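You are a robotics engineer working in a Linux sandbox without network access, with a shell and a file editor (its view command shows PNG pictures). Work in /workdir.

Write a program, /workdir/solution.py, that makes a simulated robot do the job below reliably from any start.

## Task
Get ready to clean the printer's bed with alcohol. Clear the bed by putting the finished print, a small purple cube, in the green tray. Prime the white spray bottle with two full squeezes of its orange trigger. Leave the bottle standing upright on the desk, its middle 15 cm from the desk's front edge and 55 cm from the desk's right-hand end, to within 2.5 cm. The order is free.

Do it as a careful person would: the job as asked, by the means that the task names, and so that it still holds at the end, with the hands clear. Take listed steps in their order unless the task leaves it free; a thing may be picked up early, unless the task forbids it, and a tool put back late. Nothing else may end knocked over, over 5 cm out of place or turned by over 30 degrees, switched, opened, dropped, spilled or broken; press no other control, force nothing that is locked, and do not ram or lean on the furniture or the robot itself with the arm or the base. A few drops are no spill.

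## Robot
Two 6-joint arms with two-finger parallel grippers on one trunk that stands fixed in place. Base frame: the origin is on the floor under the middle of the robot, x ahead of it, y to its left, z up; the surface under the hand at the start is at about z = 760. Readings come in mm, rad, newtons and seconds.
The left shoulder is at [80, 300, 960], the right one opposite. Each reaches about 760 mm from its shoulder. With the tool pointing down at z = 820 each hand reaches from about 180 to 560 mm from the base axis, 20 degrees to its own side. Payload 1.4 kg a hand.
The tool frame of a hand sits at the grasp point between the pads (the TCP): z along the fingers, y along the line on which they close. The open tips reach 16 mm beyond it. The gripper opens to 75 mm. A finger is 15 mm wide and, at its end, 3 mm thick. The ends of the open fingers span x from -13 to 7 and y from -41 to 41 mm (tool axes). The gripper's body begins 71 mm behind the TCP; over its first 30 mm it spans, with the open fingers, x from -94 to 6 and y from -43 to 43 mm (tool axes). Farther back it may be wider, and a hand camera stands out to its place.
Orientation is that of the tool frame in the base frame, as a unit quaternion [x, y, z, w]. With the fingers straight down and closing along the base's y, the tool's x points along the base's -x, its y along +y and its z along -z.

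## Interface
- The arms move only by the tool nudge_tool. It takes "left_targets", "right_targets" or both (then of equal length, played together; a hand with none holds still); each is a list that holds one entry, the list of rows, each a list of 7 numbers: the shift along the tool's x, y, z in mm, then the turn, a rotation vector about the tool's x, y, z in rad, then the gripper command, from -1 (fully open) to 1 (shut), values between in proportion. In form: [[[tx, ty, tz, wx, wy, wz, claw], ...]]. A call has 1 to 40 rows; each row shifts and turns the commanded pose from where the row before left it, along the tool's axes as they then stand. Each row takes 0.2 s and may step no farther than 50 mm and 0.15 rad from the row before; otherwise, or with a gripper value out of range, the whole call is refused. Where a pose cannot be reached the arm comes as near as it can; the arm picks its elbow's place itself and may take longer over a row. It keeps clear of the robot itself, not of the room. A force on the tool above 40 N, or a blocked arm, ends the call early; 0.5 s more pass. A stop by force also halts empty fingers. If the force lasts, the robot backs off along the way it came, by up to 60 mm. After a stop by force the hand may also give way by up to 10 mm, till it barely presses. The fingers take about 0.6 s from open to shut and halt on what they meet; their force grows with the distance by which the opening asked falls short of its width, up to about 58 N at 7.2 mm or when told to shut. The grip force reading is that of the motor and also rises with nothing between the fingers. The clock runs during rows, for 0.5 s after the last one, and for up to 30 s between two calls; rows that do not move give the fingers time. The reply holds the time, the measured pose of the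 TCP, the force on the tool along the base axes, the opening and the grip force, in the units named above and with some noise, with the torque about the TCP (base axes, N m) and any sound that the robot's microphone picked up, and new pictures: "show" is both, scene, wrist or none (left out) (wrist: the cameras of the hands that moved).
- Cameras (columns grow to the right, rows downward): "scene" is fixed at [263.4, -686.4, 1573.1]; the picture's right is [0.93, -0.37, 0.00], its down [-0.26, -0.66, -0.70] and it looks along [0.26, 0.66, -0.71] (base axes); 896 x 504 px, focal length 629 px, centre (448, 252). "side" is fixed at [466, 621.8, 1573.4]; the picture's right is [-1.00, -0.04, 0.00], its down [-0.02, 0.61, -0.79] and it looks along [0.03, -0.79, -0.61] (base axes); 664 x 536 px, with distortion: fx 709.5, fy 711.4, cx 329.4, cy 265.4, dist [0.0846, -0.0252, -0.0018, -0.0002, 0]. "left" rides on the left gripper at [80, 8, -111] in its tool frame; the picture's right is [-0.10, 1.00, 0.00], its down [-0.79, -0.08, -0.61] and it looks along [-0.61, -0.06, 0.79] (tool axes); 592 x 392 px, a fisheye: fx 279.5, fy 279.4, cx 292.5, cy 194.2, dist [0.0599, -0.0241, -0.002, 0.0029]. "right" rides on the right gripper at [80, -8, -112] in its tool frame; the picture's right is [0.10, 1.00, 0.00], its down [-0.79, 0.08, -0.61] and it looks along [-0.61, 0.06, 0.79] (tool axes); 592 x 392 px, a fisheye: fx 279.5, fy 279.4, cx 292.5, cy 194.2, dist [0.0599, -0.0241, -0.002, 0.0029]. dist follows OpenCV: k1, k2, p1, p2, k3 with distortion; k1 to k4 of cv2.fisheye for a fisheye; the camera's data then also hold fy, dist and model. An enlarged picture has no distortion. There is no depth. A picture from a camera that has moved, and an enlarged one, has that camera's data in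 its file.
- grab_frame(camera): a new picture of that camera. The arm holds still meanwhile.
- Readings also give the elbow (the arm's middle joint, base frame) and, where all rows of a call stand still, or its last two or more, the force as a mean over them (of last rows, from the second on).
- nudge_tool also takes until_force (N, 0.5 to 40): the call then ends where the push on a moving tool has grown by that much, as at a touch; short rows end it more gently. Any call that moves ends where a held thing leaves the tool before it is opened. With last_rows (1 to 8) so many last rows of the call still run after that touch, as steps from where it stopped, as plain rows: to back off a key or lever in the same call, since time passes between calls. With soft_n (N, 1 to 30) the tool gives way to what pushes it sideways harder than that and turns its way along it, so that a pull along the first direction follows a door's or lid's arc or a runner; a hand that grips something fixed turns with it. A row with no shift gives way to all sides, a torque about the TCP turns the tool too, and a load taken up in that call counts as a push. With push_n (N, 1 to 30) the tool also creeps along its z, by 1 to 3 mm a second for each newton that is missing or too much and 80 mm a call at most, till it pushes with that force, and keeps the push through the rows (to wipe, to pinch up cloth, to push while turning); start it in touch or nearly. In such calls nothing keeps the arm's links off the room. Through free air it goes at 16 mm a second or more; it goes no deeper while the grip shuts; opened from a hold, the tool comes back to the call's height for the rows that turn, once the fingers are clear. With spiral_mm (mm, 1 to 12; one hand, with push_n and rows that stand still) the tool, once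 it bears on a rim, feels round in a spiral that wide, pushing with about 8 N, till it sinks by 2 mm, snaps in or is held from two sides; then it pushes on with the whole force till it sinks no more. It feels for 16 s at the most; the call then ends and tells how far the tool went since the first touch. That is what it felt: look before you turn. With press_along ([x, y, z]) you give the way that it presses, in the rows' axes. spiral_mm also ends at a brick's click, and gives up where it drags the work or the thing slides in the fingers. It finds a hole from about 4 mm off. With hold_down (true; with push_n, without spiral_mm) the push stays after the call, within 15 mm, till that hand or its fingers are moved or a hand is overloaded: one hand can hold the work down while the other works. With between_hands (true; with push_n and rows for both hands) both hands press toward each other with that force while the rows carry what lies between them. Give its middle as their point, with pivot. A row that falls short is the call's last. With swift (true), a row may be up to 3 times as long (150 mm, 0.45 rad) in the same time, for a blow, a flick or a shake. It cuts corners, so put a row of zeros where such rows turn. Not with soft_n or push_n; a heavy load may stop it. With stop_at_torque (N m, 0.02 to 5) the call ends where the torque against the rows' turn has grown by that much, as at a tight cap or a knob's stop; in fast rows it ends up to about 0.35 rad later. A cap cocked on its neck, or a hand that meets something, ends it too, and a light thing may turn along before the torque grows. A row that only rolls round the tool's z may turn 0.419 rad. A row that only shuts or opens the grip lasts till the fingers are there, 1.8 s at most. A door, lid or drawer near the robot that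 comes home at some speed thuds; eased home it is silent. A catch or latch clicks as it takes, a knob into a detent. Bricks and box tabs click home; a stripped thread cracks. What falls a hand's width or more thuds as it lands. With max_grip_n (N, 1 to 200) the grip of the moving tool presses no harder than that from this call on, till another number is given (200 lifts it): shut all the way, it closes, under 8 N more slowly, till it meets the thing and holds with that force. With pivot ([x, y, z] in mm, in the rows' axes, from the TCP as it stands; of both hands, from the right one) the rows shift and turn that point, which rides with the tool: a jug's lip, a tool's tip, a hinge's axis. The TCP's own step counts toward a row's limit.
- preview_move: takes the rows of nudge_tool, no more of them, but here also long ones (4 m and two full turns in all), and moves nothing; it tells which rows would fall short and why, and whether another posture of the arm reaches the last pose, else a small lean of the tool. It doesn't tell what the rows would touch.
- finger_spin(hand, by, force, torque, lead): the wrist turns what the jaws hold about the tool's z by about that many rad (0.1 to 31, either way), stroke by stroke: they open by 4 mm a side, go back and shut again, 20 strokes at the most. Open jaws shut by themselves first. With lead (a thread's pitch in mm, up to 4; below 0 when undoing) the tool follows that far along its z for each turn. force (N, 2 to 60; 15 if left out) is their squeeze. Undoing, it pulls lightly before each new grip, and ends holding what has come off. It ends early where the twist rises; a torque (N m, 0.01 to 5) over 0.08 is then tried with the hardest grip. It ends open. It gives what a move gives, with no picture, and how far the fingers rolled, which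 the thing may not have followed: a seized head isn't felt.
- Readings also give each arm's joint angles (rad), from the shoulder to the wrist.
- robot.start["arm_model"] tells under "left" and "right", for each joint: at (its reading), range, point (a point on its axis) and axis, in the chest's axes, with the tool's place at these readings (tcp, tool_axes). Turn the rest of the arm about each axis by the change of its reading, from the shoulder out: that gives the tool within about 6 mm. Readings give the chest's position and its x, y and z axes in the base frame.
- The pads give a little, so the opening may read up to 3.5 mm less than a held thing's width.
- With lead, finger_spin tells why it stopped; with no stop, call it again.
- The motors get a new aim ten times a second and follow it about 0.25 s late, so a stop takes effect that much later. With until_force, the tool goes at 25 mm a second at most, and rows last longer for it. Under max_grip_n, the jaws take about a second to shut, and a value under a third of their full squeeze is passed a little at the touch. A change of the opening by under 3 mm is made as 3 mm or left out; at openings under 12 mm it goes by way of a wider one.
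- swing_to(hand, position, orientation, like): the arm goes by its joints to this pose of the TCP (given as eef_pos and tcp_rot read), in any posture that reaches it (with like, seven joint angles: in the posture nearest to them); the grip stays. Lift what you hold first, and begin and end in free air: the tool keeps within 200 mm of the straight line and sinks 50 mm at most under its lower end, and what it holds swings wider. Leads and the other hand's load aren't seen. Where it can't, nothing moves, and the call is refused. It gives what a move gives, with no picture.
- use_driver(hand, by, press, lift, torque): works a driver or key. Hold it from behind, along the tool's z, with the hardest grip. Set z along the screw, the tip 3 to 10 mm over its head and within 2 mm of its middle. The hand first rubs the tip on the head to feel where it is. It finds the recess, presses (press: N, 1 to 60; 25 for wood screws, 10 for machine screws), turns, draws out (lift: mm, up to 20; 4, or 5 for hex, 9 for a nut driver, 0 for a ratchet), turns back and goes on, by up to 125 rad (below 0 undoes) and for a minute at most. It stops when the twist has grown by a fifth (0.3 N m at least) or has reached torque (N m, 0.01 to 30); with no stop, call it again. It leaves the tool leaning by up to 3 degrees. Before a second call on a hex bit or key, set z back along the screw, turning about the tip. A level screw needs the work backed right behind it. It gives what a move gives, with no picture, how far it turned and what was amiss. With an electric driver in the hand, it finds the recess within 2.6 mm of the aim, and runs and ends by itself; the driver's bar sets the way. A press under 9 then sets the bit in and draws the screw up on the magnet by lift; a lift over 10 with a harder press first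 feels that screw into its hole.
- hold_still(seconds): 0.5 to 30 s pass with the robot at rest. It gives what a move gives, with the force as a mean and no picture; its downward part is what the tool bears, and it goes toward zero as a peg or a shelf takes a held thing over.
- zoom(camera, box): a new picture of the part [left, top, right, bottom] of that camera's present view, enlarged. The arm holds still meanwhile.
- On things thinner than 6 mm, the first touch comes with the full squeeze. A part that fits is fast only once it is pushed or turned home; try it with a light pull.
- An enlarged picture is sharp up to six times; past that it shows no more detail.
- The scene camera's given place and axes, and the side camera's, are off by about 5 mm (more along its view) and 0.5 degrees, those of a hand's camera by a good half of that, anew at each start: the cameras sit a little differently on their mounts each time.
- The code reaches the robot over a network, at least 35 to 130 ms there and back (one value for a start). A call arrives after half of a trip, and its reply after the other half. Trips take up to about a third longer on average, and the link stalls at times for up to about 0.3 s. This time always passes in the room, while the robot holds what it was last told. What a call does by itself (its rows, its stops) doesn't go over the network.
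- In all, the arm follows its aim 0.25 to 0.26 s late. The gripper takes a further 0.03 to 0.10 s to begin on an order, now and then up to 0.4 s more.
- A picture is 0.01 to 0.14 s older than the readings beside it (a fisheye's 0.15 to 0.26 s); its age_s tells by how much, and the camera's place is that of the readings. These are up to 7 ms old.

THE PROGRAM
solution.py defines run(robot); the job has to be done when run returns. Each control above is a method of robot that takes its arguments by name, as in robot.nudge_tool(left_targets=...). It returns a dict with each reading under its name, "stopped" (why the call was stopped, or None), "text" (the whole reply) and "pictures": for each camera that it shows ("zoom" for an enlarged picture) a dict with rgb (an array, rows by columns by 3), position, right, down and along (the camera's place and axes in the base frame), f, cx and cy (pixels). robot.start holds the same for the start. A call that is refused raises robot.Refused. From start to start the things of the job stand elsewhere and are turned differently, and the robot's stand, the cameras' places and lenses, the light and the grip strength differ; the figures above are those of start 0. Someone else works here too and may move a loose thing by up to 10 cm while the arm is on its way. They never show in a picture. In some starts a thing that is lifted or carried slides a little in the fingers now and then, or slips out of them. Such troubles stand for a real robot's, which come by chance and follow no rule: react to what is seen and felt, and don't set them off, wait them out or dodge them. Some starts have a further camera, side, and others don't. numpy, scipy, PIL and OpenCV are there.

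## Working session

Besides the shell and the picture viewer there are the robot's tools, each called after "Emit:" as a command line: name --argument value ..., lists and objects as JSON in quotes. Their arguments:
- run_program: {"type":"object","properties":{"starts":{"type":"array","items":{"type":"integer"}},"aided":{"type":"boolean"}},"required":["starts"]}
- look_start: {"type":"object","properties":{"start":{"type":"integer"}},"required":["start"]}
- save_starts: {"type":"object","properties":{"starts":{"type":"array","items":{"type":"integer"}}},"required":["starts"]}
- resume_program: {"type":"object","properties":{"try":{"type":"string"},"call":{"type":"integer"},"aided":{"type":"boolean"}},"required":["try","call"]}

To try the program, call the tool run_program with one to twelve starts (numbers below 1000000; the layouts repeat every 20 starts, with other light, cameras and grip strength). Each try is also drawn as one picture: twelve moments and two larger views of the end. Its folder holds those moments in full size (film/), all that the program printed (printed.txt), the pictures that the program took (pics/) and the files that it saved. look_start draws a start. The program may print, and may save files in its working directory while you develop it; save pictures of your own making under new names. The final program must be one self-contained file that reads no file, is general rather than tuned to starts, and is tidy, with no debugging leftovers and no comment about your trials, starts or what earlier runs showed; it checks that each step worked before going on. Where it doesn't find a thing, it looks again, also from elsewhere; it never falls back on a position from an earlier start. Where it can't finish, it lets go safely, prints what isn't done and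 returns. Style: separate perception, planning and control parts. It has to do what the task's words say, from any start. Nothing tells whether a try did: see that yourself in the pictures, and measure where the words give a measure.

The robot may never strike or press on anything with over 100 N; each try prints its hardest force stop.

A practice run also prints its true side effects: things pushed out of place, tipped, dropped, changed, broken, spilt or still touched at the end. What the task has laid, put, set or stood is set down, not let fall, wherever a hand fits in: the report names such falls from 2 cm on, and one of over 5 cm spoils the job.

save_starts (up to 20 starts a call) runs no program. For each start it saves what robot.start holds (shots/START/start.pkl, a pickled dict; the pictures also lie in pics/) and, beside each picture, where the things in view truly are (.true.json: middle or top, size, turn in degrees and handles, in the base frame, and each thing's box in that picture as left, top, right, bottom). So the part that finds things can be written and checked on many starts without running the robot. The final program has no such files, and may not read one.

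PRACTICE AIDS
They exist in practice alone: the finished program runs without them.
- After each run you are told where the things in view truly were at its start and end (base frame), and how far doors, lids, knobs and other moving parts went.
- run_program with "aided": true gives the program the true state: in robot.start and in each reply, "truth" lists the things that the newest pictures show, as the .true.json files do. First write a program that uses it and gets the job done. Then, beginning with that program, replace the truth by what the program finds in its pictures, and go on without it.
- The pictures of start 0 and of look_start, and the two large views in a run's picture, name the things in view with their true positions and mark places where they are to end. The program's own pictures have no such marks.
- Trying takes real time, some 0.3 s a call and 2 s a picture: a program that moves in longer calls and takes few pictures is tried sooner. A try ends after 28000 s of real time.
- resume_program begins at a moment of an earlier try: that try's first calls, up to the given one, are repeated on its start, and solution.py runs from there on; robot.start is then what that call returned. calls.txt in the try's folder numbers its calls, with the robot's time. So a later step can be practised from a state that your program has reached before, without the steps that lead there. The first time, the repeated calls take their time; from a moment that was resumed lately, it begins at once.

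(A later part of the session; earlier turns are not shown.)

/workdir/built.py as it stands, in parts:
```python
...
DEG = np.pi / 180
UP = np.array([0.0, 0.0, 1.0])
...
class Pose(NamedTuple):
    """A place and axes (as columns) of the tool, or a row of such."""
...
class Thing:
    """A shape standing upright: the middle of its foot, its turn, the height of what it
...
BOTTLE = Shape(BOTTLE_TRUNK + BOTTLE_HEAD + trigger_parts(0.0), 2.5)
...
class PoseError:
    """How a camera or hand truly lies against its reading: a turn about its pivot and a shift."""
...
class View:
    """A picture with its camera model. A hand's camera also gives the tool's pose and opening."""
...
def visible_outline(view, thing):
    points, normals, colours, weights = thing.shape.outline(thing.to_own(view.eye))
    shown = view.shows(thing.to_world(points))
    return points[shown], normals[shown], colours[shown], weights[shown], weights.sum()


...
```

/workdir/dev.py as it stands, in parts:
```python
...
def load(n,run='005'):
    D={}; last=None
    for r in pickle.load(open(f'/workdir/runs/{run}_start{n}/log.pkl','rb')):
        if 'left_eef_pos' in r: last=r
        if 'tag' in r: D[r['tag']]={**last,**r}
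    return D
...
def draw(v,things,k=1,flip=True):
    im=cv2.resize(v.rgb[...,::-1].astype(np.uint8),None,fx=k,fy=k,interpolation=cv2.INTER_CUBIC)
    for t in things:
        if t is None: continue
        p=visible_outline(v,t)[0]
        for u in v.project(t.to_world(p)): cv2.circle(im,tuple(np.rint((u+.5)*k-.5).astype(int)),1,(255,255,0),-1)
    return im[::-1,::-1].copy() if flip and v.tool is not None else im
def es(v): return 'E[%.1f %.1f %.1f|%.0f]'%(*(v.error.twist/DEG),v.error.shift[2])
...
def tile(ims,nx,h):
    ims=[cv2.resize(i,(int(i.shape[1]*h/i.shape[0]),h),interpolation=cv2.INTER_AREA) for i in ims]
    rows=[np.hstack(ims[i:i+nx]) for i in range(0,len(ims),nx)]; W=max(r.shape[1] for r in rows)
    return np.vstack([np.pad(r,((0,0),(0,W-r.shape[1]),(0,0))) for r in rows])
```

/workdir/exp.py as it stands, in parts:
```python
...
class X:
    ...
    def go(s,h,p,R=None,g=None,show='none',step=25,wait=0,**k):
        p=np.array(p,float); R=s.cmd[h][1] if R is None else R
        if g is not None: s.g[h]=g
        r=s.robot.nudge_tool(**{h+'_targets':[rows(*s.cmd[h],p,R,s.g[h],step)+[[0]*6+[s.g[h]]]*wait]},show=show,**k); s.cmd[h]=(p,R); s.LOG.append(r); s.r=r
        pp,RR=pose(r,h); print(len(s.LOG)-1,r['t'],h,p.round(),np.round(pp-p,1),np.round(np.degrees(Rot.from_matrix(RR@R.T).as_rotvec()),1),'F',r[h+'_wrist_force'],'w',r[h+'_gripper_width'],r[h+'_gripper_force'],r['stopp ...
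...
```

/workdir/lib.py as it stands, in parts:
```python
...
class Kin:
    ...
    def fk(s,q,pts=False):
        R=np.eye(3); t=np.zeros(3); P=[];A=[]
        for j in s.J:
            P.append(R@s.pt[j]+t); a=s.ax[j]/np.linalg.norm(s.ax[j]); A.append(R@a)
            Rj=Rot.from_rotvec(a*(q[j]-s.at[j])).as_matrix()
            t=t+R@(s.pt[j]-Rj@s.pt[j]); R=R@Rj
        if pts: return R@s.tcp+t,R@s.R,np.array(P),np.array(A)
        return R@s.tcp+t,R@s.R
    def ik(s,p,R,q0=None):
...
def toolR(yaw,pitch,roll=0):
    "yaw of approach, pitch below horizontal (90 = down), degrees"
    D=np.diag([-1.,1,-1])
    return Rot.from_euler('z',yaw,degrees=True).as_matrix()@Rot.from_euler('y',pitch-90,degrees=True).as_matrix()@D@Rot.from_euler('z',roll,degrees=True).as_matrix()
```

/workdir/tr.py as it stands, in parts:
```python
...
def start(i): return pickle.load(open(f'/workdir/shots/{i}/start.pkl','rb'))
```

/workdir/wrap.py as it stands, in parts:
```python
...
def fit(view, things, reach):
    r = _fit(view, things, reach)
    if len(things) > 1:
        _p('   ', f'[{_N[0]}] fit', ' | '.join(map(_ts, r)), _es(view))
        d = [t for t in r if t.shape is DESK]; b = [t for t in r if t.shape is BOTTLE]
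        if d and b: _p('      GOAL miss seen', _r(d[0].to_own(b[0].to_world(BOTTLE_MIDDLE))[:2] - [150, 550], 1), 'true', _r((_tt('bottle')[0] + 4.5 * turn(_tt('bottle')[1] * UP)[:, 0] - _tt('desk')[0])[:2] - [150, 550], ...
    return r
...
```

```bash
cd /workdir; grep -v "T cube" runs/008_start0/dbg.txt | sed -n '/== carry_bottle/,$p' | cut -c1-170 | head -60; python - <<'E'
import pickle,numpy as np
R=pickle.load(open('/workdir/runs/008_start0/rec.pkl','rb'))
for r in R[12:46]:
    if 'right_eef_pos' in r: print(r['call'],r['t'],r['right_eef_pos'],np.delete(r['right_joint angles'],2),r['right_wrist_force'],r['right_torque'])
print(R[28]['text'][:1500])
E
```

```text
== carry_bottle
== reach_neck
  48 64.8 l n3 d(0 0 0) -> (329.7 270.6 1060.0) y-0 p51 F(0 -0 1) w48.0 g0.0 {'max_grip_n': 200} 
    [48] plan_path (532 139 1006) c121 m89 0.0s
  49 67.2 l n9 d(180 -163 -43) -> (532.1 142.9 1009.1) y-18 p45 F(-8 3 -2) w48.0 g0.0  
    [50] find_bottle bottle(682 79 760) y272 m0.82 err(-0 -3 0) y2 E(1.5 1.8 0.2)-7 1.2s
    [50] plan_neck_grasp (0 0 169) y2 p4 0.0s
    [50] plan_path (593 76 912) c48 m76 0.0s
  51 71.1 l n6 d(100 -56 -48) -> (594.3 74.7 917.1) y1 p3 F(-5 4 3) w48.0 g0.1  
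== close_in
  52 71.9 l n1 d(-1 1 2) -> (593.8 76.3 918.8) y2 p2 F(-1 0 0) w48.0 g0.0  
    [53] track bottle(672 76 760) y271 m0.81 err(-10 -6 0) y1 E(3.7 1.1 0.4)-10 0.1s
  54 73.6 l n1 d(-10 -2 4) -> (583.8 72.4 915.2) y2 p3 F(5 -3 -3) w48.0 g0.0  
  55 74.4 l n1 d(-0 1 7) -> (583.7 72.6 927.7) y1 p2 F(4 -1 -2) w48.0 g0.2  
  56 75.3 l n1 d(-0 1 -5) -> (583.9 72.7 926.8) y1 p2 F(1 0 -4) w48.0 g0.1  
  57 76.2 l n1 d(-0 1 -4) -> (583.5 73.8 924.1) y2 p3 F(-1 0 -2) w48.0 g0.1  
    [58] track bottle(672 78 760) y270 m0.84 err(-10 -5 0) y-0 E(3.7 0.6 0.4)-11 0.1s
  59 78.4 l n3 d(41 3 1) -> (621.7 75.7 928.0) y2 p3 F(-5 2 0) w48.0 g0.1  
  60 79.2 l n1 d(2 0 -5) -> (624.2 75.7 923.7) y2 p3 F(-3 1 2) w48.0 g0.0  
    [61] track bottle(673 79 760) y271 m0.76 err(-9 -4 -0) y1 E(3.5 1.1 0.3)-10 0.1s
  62 81.3 l n3 d(45 3 -1) -> (668.8 78.0 923.0) y1 p3 F(-8 4 2) w48.0 g0.1  
    [63] track None E(3.5 1.1 0.3)-10 0.1s
    [63] find_bottle None E(3.5 1.1 0.3)-10 1.3s
  64 85.4 l n6 d(-84 -2 1) -> (587.9 79.1 908.9) y2 p5 F(3 -1 -3) w48.0 g0.1  
!! SETBACK close_in a thing is no longer where it was
!! SETBACK reach_neck a thing is no longer where it was
!! SETBACK carry_bottle a thing is no longer where it was
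== carry_bottle
== reach_neck
  65 86.6 l n3 d(0 0 0) -> (587.9 79.3 908.7) y2 p5 F(4 -2 -3) w48.0 g0.0 {'max_grip_n': 200} 
    [65] plan_path (527 134 1006) c48 m81 0.0s
  66 88.5 l n6 d(-4 55 120) -> (522.0 131.2 1024.8) y-20 p42 F(-3 1 -3) w48.0 g0.0  
    [67] find_bottle bottle(682 84 760) y273 m0.87 err(0 2 -0) y3 E(1.5 1.7 0.7)-8 1.8s
    [67] plan_neck_grasp (0 0 169) y3 p4 0.0s
    [67] plan_path (594 80 912) c48 m76 0.0s
  68 93.0 l n6 d(112 -32 -64) -> (593.7 82.8 918.0) y2 p3 F(-5 3 2) w48.0 g0.0  
== close_in
  69 93.8 l n1 d(1 -3 3) -> (594.6 79.1 923.9) y2 p2 F(-2 2 1) w48.0 g0.2  
  70 94.6 l n1 d(-0 1 -3) -> (594.7 80.0 921.2) y2 p2 F(-2 1 -0) w48.0 g0.1  
    [71] track bottle(671 78 760) y270 m0.81 err(-11 -5 0) y0 E(3.7 0.9 1.0)-10 0.1s
  72 96.5 l n1 d(-11 -6 2) -> (585.1 73.3 913.0) y2 p4 F(2 -1 -5) w48.0 g0.0  
  73 97.3 l n1 d(-2 0 9) -> (584.6 72.9 924.5) y2 p3 F(6 -3 -4) w48.0 g0.1  
  74 98.1 l n1 d(-1 0 -2) -> (582.6 73.9 921.2) y2 p4 F(3 -2 -2) w48.0 g0.1  
    [75] track bottle(672 78 760) y270 m0.85 err(-10 -5 0) y0 E(3.8 0.7 1.0)-12 0.1s
  76 100.3 l n3 d(41 2 3) -> (620.8 73.6 932.7) y2 p3 F(-6 4 2) w48.0 g0.0  
  77 101.2 l n1 d(3 2 -9) -> (624.3 76.1 924.7) y2 p3 F(-4 2 2) w48.0 g0.2  
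    [78] track bottle(672 79 760) y271 m0.77 err(-10 -3 -0) y1 E(3.5 1.3 1.0)-10 0.1s
  79 103.3 l n3 d(45 3 -2) -> (669.5 78.4 922.6) y2 p3 F(-8 3 2) w48.0 g0.0  
    [80] track None E(3.5 1.3 1.0)-10 0.1s
    [80] find_bottle None E(3.5 1.3 1.0)-10 1.0s
  81 107.0 l n6 d(-85 -4 2) -> (586.6 78.1 908.4) y2 p4 F(4 -2 -3) w48.0 g0.1  
!! SETBACK close_in a thing is no longer where it was
!! SETBACK reach_neck a thing is no longer where it was
!! SETBACK carry_bottle a thing is no longer where it was
== carry_bottle
== reach_neck
  82 108.2 l n3 d(0 0 0) -> (586.3 78.2 908.9) y2 p4 F(4 -2 -2) w48.0 g0.0 {'max_grip_n': 200} 
    [82] plan_path (527 138 1006) c48 m78 0.0s
  83 110.1 l n6 d(-1 60 119) -> (524.8 135.5 1022.7) y-20 p42 F(-4 0 -2) w48.0 g0.1  
    [84] find_bottle bottle(682 84 760) y272 m0.85 err(0 2 -0) y3 E(1.5 1.5 0.5)-9 1.1s
14 19.0 [573.3, -194.8, 1017.0] [0.204 0.661 0.862 1.014 1.581 0.01 ] [-8.5, -2.0, -3.5] [0.02, 0.06, 0.0]
15 19.8 [573.3, -194.7, 1017.1] [0.204 0.661 0.862 1.014 1.581 0.01 ] [-5.9, -1.1, -3.1] [0.02, 0.07, -0.02]
16 21.8 [656.1, -179.2, 977.1] [ 0.204  0.883  0.723  0.757  1.583 -0.017] [-13.4, -3.1, -3.7] [0.03, 0.0, -0.05]
17 22.6 [654.6, -180.0, 962.3] [ 0.202  0.878  0.78   0.721  1.58  -0.021] [12.7, 3.0, 1.7] [0.0, 0.08, -0.03]
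18 23.6 [653.1, -179.0, 976.6] [ 0.202  0.85   0.785  0.721  1.571 -0.021] [15.2, 1.8, 2.6] [0.01, 0.07, 0.0]
19 24.4 [653.5, -180.0, 976.4] [ 0.201  0.852  0.785  0.721  1.571 -0.023] [7.6, 1.5, 1.5] [-0.03, 0.01, 0.0]
20 25.3 [661.6, -181.3, 997.1] [ 0.199  0.878  0.679  0.763  1.576 -0.023] [-12.0, -2.6, -3.5] [0.04, -0.1, -0.05]
21 26.3 [660.5, -184.0, 968.4] [ 0.194  0.927  0.668  0.785  1.573 -0.024] [-0.9, 0.2, -0.2] [0.0, 0.05, -0.04]
22 27.1 [661.6, -183.1, 972.6] [ 0.194  0.927  0.654  0.789  1.574 -0.024] [-8.2, -0.9, -2.9] [0.04, -0.03, 0.0]
23 27.9 [662.6, -183.4, 973.0] [ 0.194  0.927  0.656  0.782  1.574 -0.026] [-1.0, 0.1, -0.8] [0.01, 0.0, -0.01]
24 28.7 [662.6, -183.4, 973.1] [ 0.194  0.927  0.656  0.782  1.574 -0.024] [0.4, 0.4, -1.2] [0.05, -0.02, 0.01]
25 29.8 [661.6, -184.1, 948.1] [ 0.188  0.911  0.777  0.695  1.559 -0.024] [16.0, 4.1, 2.6] [-0.11, 0.12, -0.06]
26 30.6 [661.1, -184.1, 948.0] [ 0.187  0.899  0.803  0.674  1.557 -0.016] [10.0, 2.6, 0.2] [-0.06, 0.05, -0.01]
27 31.4 [661.6, -184.2, 950.8] [ 0.187  0.894  0.805  0.67   1.557 -0.017] [12.1, 3.1, 1.4] [-0.04, 0.07, -0.05]
28 32.2 [661.6, -184.1, 951.2] [ 0.187  0.894  0.805  0.67   1.557 -0.017] [6.4, 1.5, 0.0] [-0.05, 0.03, -0.05]
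29 33.1 [664.5, -184.0, 974.1] [ 0.192  0.909  0.695  0.745  1.571 -0.023] [-7.2, -1.7, -2.1] [0.06, -0.04, -0.01]
30 34.1 [662.7, -185.3, 952.2] [ 0.194  0.942  0.698  0.752  1.583 -0.024] [-13.4, -3.5, -3.3] [-0.03, -0.1, 0.0]
31 35.0 [661.3, -184.7, 950.0] [ 0.194  0.944  0.698  0.757  1.581 -0.026] [-7.4, -2.2, -0.7] [0.01, -0.07, -0.04]
32 35.8 [661.0, -183.9, 950.6] [ 0.195  0.946  0.693  0.763  1.578 -0.026] [-1.2, -0.9, 1.2] [-0.03, 0.02, -0.03]
33 36.6 [661.0, -183.9, 950.5] [ 0.195  0.946  0.693  0.763  1.578 -0.026] [-2.2, 0.0, 0.2] [-0.02, 0.0, -0.01]
34 37.6 [663.7, -180.1, 926.9] [ 0.199  0.925  0.833  0.627  1.574 -0.023] [3.6, 0.7, 1.2] [-0.05, 0.05, 0.01]
35 38.5 [663.6, -180.1, 926.8] [ 0.199  0.925  0.834  0.628  1.574 -0.023] [6.6, 0.0, 2.7] [-0.01, 0.11, 0.03]
36 42.9 [662.6, -178.9, 926.7] [ 0.201  0.92   0.846  0.621  1.574 -0.021] [-4.0, -1.1, -0.2] [0.01, -0.06, 0.01]
37 44.3 [662.4, -178.7, 977.7] [ 0.201  0.993  0.503  0.888  1.574 -0.021] [1.4, -0.3, 0.9] [0.02, -0.04, 0.0]
38 50.0 [466.2, -295.7, 833.2] [-0.028  0.323  2.161  0.038  1.412 -0.25 ] [-3.2, -0.4, 1.3] [0.03, 0.07, -0.04]
39 50.9 [466.7, -295.8, 833.4] [-0.028  0.323  2.161  0.035  1.412 -0.25 ] [0.2, -0.3, 1.4] [0.07, 0.07, -0.03]
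40 51.7 [470.6, -296.4, 829.9] [-0.028  0.349  2.135  0.045  1.414 -0.251] [-6.6, -0.3, 1.0] [0.03, 0.01, 0.04]
41 52.9 [474.0, -298.0, 793.5] [-0.031  0.454  2.173 -0.106  1.414 -0.257] [-0.3, 0.4, 2.5] [0.06, 0.12, -0.01]
42 53.8 [472.9, -297.8, 791.0] [-0.031  0.457  2.182 -0.12   1.414 -0.255] [-1.1, 0.1, 2.2] [0.03, 0.09, 0.0]
43 55.8 [478.1, -298.0, 783.6] [-0.031  0.489  2.189 -0.182  1.414 -0.257] [-1.7, 1.0, 5.6] [0.04, 0.12, -0.06]
44 57.6 [478.5, -297.4, 784.2] [-0.03   0.487  2.19  -0.185  1.414 -0.255] [1.4, 0.4, -0.4] [-0.06, 0.01, 0.0]
45 59.0 [468.7, -298.6, 816.0] [-0.031  0.38   2.157 -0.003  1.419 -0.255] [0.4, 0.6, -2.2] [0.0, -0.09, -0.01]
46 61.4 [444.6, -240.1, 996.5] [0.15  0.63  0.916 1.538 1.597 0.141] [-9.6, -2.1, -4.4] [0.06, -0.03, 0.06]
t: 33.1
left_eef_pos: [330.1, 270.3, 1060.6]
left_tcp_rot: [0.002, 0.942, -0.001, 0.336]
left_wrist_force: [0.5, 0.4, 2.2]
left_torque: [0.03, 0.07, -0.07]
left_gripper_width: 75.0
left_gripper_force: 0.1
left_joint angles: [0.145, -0.419, 0.0, 1.936, 0.944, 1.658, 0.11]
left_elbow: [-26.0, 313.0, 1201.1]
right_eef_pos: [664.5, -184.0, 974.1]
right_tcp_rot: [-0.099, 0.917, 0.032, 0.385]
right_wrist_force: [-7.2, -1.7, -2.1]
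right_torque: [0.06, -0.04, -0.01]
right_gripper_width: 75.0
right_gripper_force: 0.0
right_joint angles: [0.192, 0.909, 0.0, 0.695, 0.745, 1.571, -0.023]
right_elbow: [283.9, -257.0, 1121.9]
right joints allow a turn about the tool's z of: [2.094, -2.094]
chest position: [0.0, -0.0, 959.9]
chest axes: [[1.0, 0.0, 0.0], [0.0, 1.0, 0.0], [0.0, 0.0, 1.0]]
```

```bash
cd /workdir; cat > solution.py <<'E'
import sys; sys.path.insert(0,'/workdir')
from exp import *
def run(robot):
    import builtins,io
    pr=builtins.print; builtins.print=lambda *a,**k: None
    x=X(robot); h='right'; K=Kin(robot.start['arm_model'][h]); out=[]
    x.go(h,x.cmd[h][0]+[0,0,100]); x.go(h,[600,-230,1040],toolR(5,40),wait=1)
    q0,_=K.ik(*x.cmd[h],x.r[h+'_joint angles'])
    def log(c,tag): out.append((tag,x.r['t'],c.copy(),np.array(x.r[h+'_joint angles']),x.r[h+'_wrist_force'],x.r[h+'_torque']))
    def to(d,tag,**k):
        c=q0+np.array([1,1,0,-1,1,1,1])*d; x.go(h,*K.fk(c),**k); log(c,tag); return c
    log(q0,'init')
    for d in list(range(1,7))+list(range(5,-7,-1))+list(range(-5,1)): to(d*.008,'step')
    c=to(.06,'big')
    for k in range(3): x.go(h,*x.cmd[h]); log(c,'still')
    x.r=robot.hold_still(seconds=10); log(c,'hold')
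    for d in (0,.06,0,.12,0,-.12,0,.03,0,.02,0): c=to(d,'big')
    for d in (.12,0,-.12,0): c=to(d,'slow',step=3)
    pickle.dump(out,open('j.pkl','wb')); builtins.print=pr
E
cat > t13.py <<'E'
import pickle,numpy as np,sys,glob
np.set_printoptions(suppress=True,linewidth=200)
O=[pickle.load(open(f,'rb')) for f in sorted(glob.glob(f'runs/{sys.argv[1]}_*/j.pkl'))]
J=[0,1,3,4,5,6]
for rows in zip(*O):
    r=rows[0]; print('%-5s %5.1f %4.0f'%(r[0],r[1],1000*(r[2]-O[0][0][2])[0]),*['|'+' '.join('%4.0f'%v for v in 1000*(r[2]-r[3])[J])+' F%4.0f%4.0f%4.0f'%tuple(r[4]) for r in rows])
E
```

```text
(no output)
```

Emit:
run_program --starts '[0,3]' --aided true

```text
start 0: the program ran to its end; ended at 68 s after 46 calls; force stops 0; side effects: none; picture: runs/009_start0/film.png
truly, at the start (base frame, mm): test cube middle [661.0, -180.0, 918.0], turned 6.0 degrees; finished parts tray middle [531.0, -306.0, 775.0], turned -169.0 degrees; alcohol spray trigger middle [682.0, 42.0, 940.0], turned to -0.0 degrees (shut 0.0, open 20.0); alcohol spray middle [682.0, 73.0, 872.0], turned 90.0 degrees; oak desk middle [796.0, 395.0, 380.0], turned -90.0 degrees; printed gear middle [484.0, -363.0, 767.0], turned -129.0 degrees; printed bracket middle [514.0, -261.0, 782.0], turned -157.0 degrees; test cube middle [562.0, -296.0, 774.0], turned -152.0 degrees; printed gear middle [569.0, -356.0, 767.0], turned -149.0 degrees; printed bracket middle [579.0, -245.0, 782.0], turned -169.0 degrees; test cube middle [598.0, -296.0, 774.0], turned -169.0 degrees; printed gear middle [612.0, -344.0, 767.0], turned -169.0 degrees; front right levelling wheel middle [680.0, -285.0, 875.0], turned to -0.0 degrees (shut -1080.0, open 1080.0); printed bracket middle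 [695.0, 290.0, 778.0], turned -66.0 degrees; front left levelling wheel middle [680.0, -113.0, 875.0], turned to -0.0 degrees (shut -1080.0, open 1080.0); test cube middle [710.0, 408.0, 770.0], turned -39.0 degrees
truly, at the end (base frame, mm): test cube middle [661.0, -180.0, 918.0], turned 6.0 degrees; finished parts tray middle [531.0, -306.0, 775.0], turned -169.0 degrees; alcohol spray trigger middle [682.0, 42.0, 940.0], turned to -0.0 degrees (shut 0.0, open 20.0); alcohol spray middle [682.0, 73.0, 872.0], turned 90.0 degrees; oak desk middle [796.0, 395.0, 380.0], turned -90.0 degrees; front right levelling wheel middle [680.0, -285.0, 875.0], turned to -0.0 degrees (shut -1080.0, open 1080.0); build sheet middle [761.0, -199.0, 907.0], turned -90.0 degrees; front left levelling wheel middle [680.0, -113.0, 875.0], turned to -0.0 degrees (shut -1080.0, open 1080.0); print bed middle [765.0, -199.0, 896.0], slid to 110.0 (shut -50.0, open 110.0); right hot end fan middle [777.0, -399.0, 1128.0], turned to -0.0 degrees (shut 0.0, open 360.0); printed bracket middle [579.0, -245.0, 782.0], turned -169.0 degrees; test cube middle [598.0, -296.0, 774.0], turned -169.0 degrees; test cube middle [562.0, -296.0, 774.0], turned -152.0 degrees; printed bracket middle [514.0, -261.0, 782.0], turned -157.0 degrees; right print head middle [820.0, -398.0, 1138.0], slid to -0.0 (shut 0.0, open 290.0); printed gear middle [612.0, -344.0, 767.0], turned -169.0 degrees
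truly, parts that move: alcohol spray trigger turns from 0 (shut) to 20 (open) degrees: -0 at the start, -0 to -0 on the way, -0 at the end; front right levelling wheel turns from -1080 (shut) to 1080 (open) degrees: -0 at the start, -0 to -0 on the way, -0 at the end; front left levelling wheel turns from -1080 (shut) to 1080 (open) degrees: -0 at the start, -0 to -0 on the way, -0 at the end; print bed slides from -50 (shut) to 110 (open) mm: 110 at the start, 110 to 110 on the way, 110 at the end; right hot end fan turns from 0 (shut) to 360 (open) degrees: -0 at the start, -0 to -0 on the way, -0 at the end; right print head slides from 0 (shut) to 290 (open) mm: -0 at the start, -0 to -0 on the way, -0 at the end; left hot end fan turns from 0 (shut) to 360 (open) degrees: 0 at the start, 0 to 0 on the way, 0 at the end; printer start button slides from 0 (shut) to 2 (open) mm: -0 at the start, -0 to -0 on the way, -0 at the end

start 3: the program ran to its end; ended at 69 s after 46 calls; force stops 0; side effects: none; picture: runs/009_start3/film.png
truly, at the start (base frame, mm): test cube middle [702.0, -68.0, 918.0], turned -91.0 degrees; finished parts tray middle [529.0, -220.0, 775.0], turned 31.0 degrees; alcohol spray trigger middle [436.0, 181.0, 940.0], turned to -0.0 degrees (shut 0.0, open 20.0); alcohol spray middle [436.0, 212.0, 872.0], turned 90.0 degrees; oak desk middle [796.0, 445.0, 380.0], turned -90.0 degrees; test cube middle [469.0, -252.0, 774.0], turned 31.0 degrees; printed bracket middle [506.0, -294.0, 782.0], turned 31.0 degrees; printed gear middle [440.0, -213.0, 767.0], turned 31.0 degrees; test cube middle [504.0, -240.0, 774.0], turned 48.0 degrees; printed gear middle [476.0, -186.0, 767.0], turned 51.0 degrees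; printed bracket middle [560.0, -256.0, 782.0], turned 43.0 degrees; printed gear middle [554.0, -150.0, 767.0], turned 71.0 degrees; front right levelling wheel middle [680.0, -235.0, 875.0], turned to -0.0 degrees (shut -1080.0, open 1080.0); front left levelling wheel middle [680.0, -63.0, 875.0], turned to -0.0 degrees (shut -1080.0, open 1080.0); build sheet middle [761.0, -149.0, 907.0], turned -90.0 degrees; print bed middle [765.0, -149.0, 896.0], slid to 110.0 (shut -50.0, open 110.0)
truly, at the end (base frame, mm): test cube middle [702.0, -68.0, 918.0], turned -91.0 degrees; finished parts tray middle [529.0, -220.0, 775.0], turned 31.0 degrees; alcohol spray trigger middle [436.0, 181.0, 940.0], turned to -0.0 degrees (shut 0.0, open 20.0); alcohol spray middle [436.0, 212.0, 872.0], turned 90.0 degrees; oak desk middle [796.0, 445.0, 380.0], turned -90.0 degrees; front right levelling wheel middle [680.0, -235.0, 875.0], turned to -0.0 degrees (shut -1080.0, open 1080.0); build sheet middle [761.0, -149.0, 907.0], turned -90.0 degrees; right hot end fan middle [777.0, -349.0, 1128.0], turned to -0.0 degrees (shut 0.0, open 360.0); print bed middle [765.0, -149.0, 896.0], slid to 110.0 (shut -50.0, open 110.0); front left levelling wheel middle [680.0, -63.0, 875.0], turned to -0.0 degrees (shut -1080.0, open 1080.0); right print head middle [820.0, -348.0, 1138.0], slid to -0.0 (shut 0.0, open 290.0); printed bracket middle [560.0, -256.0, 782.0], turned 43.0 degrees; test cube middle [504.0, -240.0, 774.0], turned 48.0 degrees; printed gear middle [554.0, -150.0, 767.0], turned 71.0 degrees; printed bracket middle [506.0, -294.0, 782.0], turned 31.0 degrees; black feed release lever middle [825.0, -331.0, 1192.0], turned to -0.0 degrees (shut 0.0, open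 18.0)
truly, parts that move: alcohol spray trigger turns from 0 (shut) to 20 (open) degrees: -0 at the start, -0 to -0 on the way, -0 at the end; front right levelling wheel turns from -1080 (shut) to 1080 (open) degrees: -0 at the start, -0 to -0 on the way, -0 at the end; front left levelling wheel turns from -1080 (shut) to 1080 (open) degrees: -0 at the start, -0 to -0 on the way, -0 at the end; print bed slides from -50 (shut) to 110 (open) mm: 110 at the start, 110 to 110 on the way, 110 at the end; right hot end fan turns from 0 (shut) to 360 (open) degrees: -0 at the start, -0 to -0 on the way, -0 at the end; right print head slides from 0 (shut) to 290 (open) mm: -0 at the start, -0 to -0 on the way, -0 at the end; black feed release lever turns from 0 (shut) to 18 (open) degrees: -0 at the start, -0 to -0 on the way, -0 at the end
```

```bash
cd /workdir; python t13.py 009
```

```text
init    4.0    0 |   4   10    8  -12    3   -4 F  -1  -1   2 |   2   14    1   -2    4   -4 F  -1  -2   1
step    4.9    8 |   5   13   -0   -4    5    3 F   1  -1   2 |   3   11   -8    4    7    4 F  -3  -1   0
step    5.7   16 |   6    6   -3   -2   10    7 F  -6  -0  -3 |   4   14  -15   11    6    4 F  -5  -2  -2
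step    6.5   24 |   1   14   -9    5    2    5 F  -5  -2  -2 |   5   12  -12    8    7    5 F -11  -3  -5
step    7.3   32 |   6   15  -13    9    8   -0 F  -7  -2  -2 |   2   15  -17   13    5    4 F -10  -2  -5
step    8.2   40 |   3   14  -16   15    4    1 F  -6  -2  -2 |   3   14  -16   15    6    3 F -11  -2  -4
step    9.0   48 |   6   11   -8    9   12    6 F  -7  -2  -3 |   3   10   -5    6    2    4 F   4   1   1
step    9.8   40 |   2    3    3   -0    4   -0 F   7   2   4 |  -4    2    1    1   -6   -2 F   2   1   2
step   10.6   32 |  -3   -5    9   -8   -2   -8 F  -3  -0  -2 |  -3   -6    4   -0   -0   -8 F   5   1   2
step   11.4   24 |  -4  -13   17  -13   -5   -4 F   5   2   2 |  -4  -13    7   -1   -0   -8 F  10   4   3
step   12.3   16 |  -5  -17   15  -10   -8  -10 F   1   0  -0 |  -5  -15    6   -3   -4   -3 F   4   1   1
step   13.1    8 |  -4  -22   16  -11   -7   -8 F   4   0   0 |  -4  -20    9   -8   -5  -11 F   8   2   2
step   13.9    0 |  -3  -23   20  -16   -4   -7 F   1   1  -0 |  -5  -17   10   -9   -6  -11 F   8   2   3
step   14.7   -8 |  -3  -18   18  -19   -4   -5 F  10   2   3 |  -6  -13    4   -6   -7  -12 F   6   1   2
step   15.5  -16 |  -4  -16    7  -11   -5   -0 F  -1   1  -1 |  -5  -13   -0   -2   -5  -11 F   5   2   1
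step   16.3  -24 |  -5  -24   17  -19   -7   -5 F   1   1  -1 |  -5  -19    8  -10   -7   -7 F   4   1   1
step   17.1  -32 |   0  -18   12  -11   -2   -6 F   6   0   1 |  -4  -22   11  -11   -7   -6 F  -0   1  -2
step   17.9  -40 |  -1  -16    8   -5   -3   -4 F   6   2   4 |  -3  -19   13  -12   -4   -7 F   5   1   2
step   18.7  -48 |  -3  -22   16  -15   -4   -6 F   3   2   1 |  -4  -17    4   -6   -2   -8 F   2   0   0
step   19.6  -40 |   2  -14    5   -4    3   -0 F   6   1   2 |   2   -9   -4    3    4   -2 F   8   2   2
step   20.5  -32 |   5   -6   -0   -6    2    1 F   4   0   2 |   5   -1   -5    3    4    3 F  -8  -2  -5
step   21.3  -24 |   4    0   -4   -3    6    6 F  -9  -1  -5 |   4    7  -13   11    8    6 F  -1  -1   0
step   22.1  -16 |   3    8  -11    5    2    3 F  -7  -2  -3 |   3    8   -7    1    6    7 F  -6  -1  -3
step   22.9   -8 |   4   11  -10    8    5   -1 F  -4  -2  -1 |   3    8   -3    2    3    6 F  -6  -2  -3
step   23.7    0 |   4   14  -14   12    8    7 F  -7  -1  -3 |   2   10   -7    9    1    7 F  -5  -3  -3
big    24.8   60 |   3    9   -1    4    5    4 F  -1   1  -1 |   1   15  -20   16    1    4 F -11  -3  -4
still  25.6   60 |   1    9   -1    4    5   -0 F  -5  -1  -2 |   1   16  -19   16    1    4 F  -6  -2  -3
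still  26.4   60 |   1    9   -1    4    5   -0 F  -4  -1  -1 |   1   15  -19   16    1    4 F  -6  -1  -3
still  27.2   60 |   1    9   -1    4    5   -0 F  -4  -0  -1 |   1   15  -19   16    1    4 F  -5  -1  -3
hold   37.9   60 |   1    8    1    4    5   -0 F  -4  -1  -1 |   1   15  -17   14    1    4 F  -5  -2  -2
big    38.9    0 |  -3  -16    1   -7   -1   -4 F  11   2   4 |  -3  -14    5   -7   -6   -5 F   8   1   3
big    39.9   60 |   4   13   -1    6   12    4 F  -6   0  -2 |   1   15  -15   14    3    2 F -10  -3  -5
big    40.9    0 |  -3  -24   15  -18   -8   -5 F   5   1   0 |  -3  -16    5   -9   -1   -7 F  -1  -1  -2
big    42.1  120 |   5    8   -5    1   11    3 F  -8  -3  -5 |   3   12  -12   10    7   10 F  -6  -2  -2
big    43.3    0 |  -3  -14   10   -7   -6   -4 F   6   1   4 |  -5  -12    3   -2   -4   -7 F  10   3   4
big    44.5 -120 |  -8  -21   20  -19  -13   -8 F   9   2   4 |  -5  -15   10  -10  -11   -7 F   6   1   3
big    45.7    0 |   2   10   -7   10    3    3 F -10  -3  -6 |   5   12  -11   10    8    5 F -12  -2  -5
big    46.6   30 |   0    7   -1    2    3    2 F -10  -2  -4 |   4   11  -11   11    6    5 F   0  -1   0
big    47.4    0 |  -5  -16    6   -0   -3   -7 F   4   1   0 |  -3  -19   19  -14   -1   -5 F   4   1   1
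big    48.2   20 |   4    3   -1   -1   -0    2 F  -3  -2  -1 |   6    1   -8    8    3    2 F  -5  -2  -3
big    49.0    0 |  -5  -17   13  -11   -3   -9 F   3   1   2 |  -7  -16   10   -9   -4   -7 F  11   3   5
slow   53.8  120 |   8   17  -18   20   11    5 F  -1  -1   0 |   5   14  -19   15    4    6 F -11  -2  -4
slow   58.6    0 |  -5  -24   17  -18  -10   -7 F   4   2   0 |  -3  -19    8  -11   -6   -5 F   0   1  -2
slow   63.4 -120 |  -6  -22   17  -15   -6   -5 F   4   1   1 |  -5  -19   11   -7   -6   -5 F   9   2   3
slow   68.3    0 |   5    3    6   -2    4    3 F   2   1   2 |   5   14  -13   10   10    3 F  -8  -2  -3
```

```bash
cd /workdir
cat >> dev.py <<'E'
def rec(run):
    R={r['call']:r for r in pickle.load(open(glob.glob(f'/workdir/runs/{run}*/rec.pkl')[0],'rb'))}
    return R
def rview(R,n,error=None):
    r=R[n]; name,p=list(r['pictures'].items())[0]; p=dict(p,rgb=cv2.imdecode(p['rgb'],1))
    if name in('scene','side'): return View(p)
    if name=='zoom': r=R[n-1]; name=list(r['pictures'])[0]
    return View(p,Pose(np.array(r[name+'_eef_pos']),Rotation.from_quat(r[name+'_tcp_rot']).as_matrix()),r[name+'_gripper_width'],error)
E
cat > t14.py <<'E'
from dev import *
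R=rec('008'); ims=[]
b=Thing(BOTTLE,np.array([673,79,760.]),271*DEG); e=PoseError(np.array([3.5,1.1,.3])*DEG,-10*UP)
for n in (50,58,61,63):
    v=rview(R,n,e); t,=fit(v,[b],6); o=visible_outline(v,t); print(n,t.place,t.match,es(v),o[3].sum()/o[4]); ims.append(draw(v,[t],2))
cv2.imwrite('pics/a.png',tile(ims,2,600))
E
python t14.py
```

```text
50 [681.56546058  78.74195119 759.99663965] 0.8133994255257749 E[1.5 1.7 0.1|-8] 0.8266033254156769
58 [672.05958167  77.57638283 760.00176104] 0.8380510469987279 E[3.7 0.6 0.4|-11] 0.5901639344262295
61 [672.53625261  78.78165392 760.00028473] 0.758098053080695 E[3.5 1.1 0.3|-10] 0.4857142857142857
63 [671.95834585  77.99038857 760.00019039] 0.6472077205036226 E[3.6 1.0 0.4|-10] 0.43825665859564167
```

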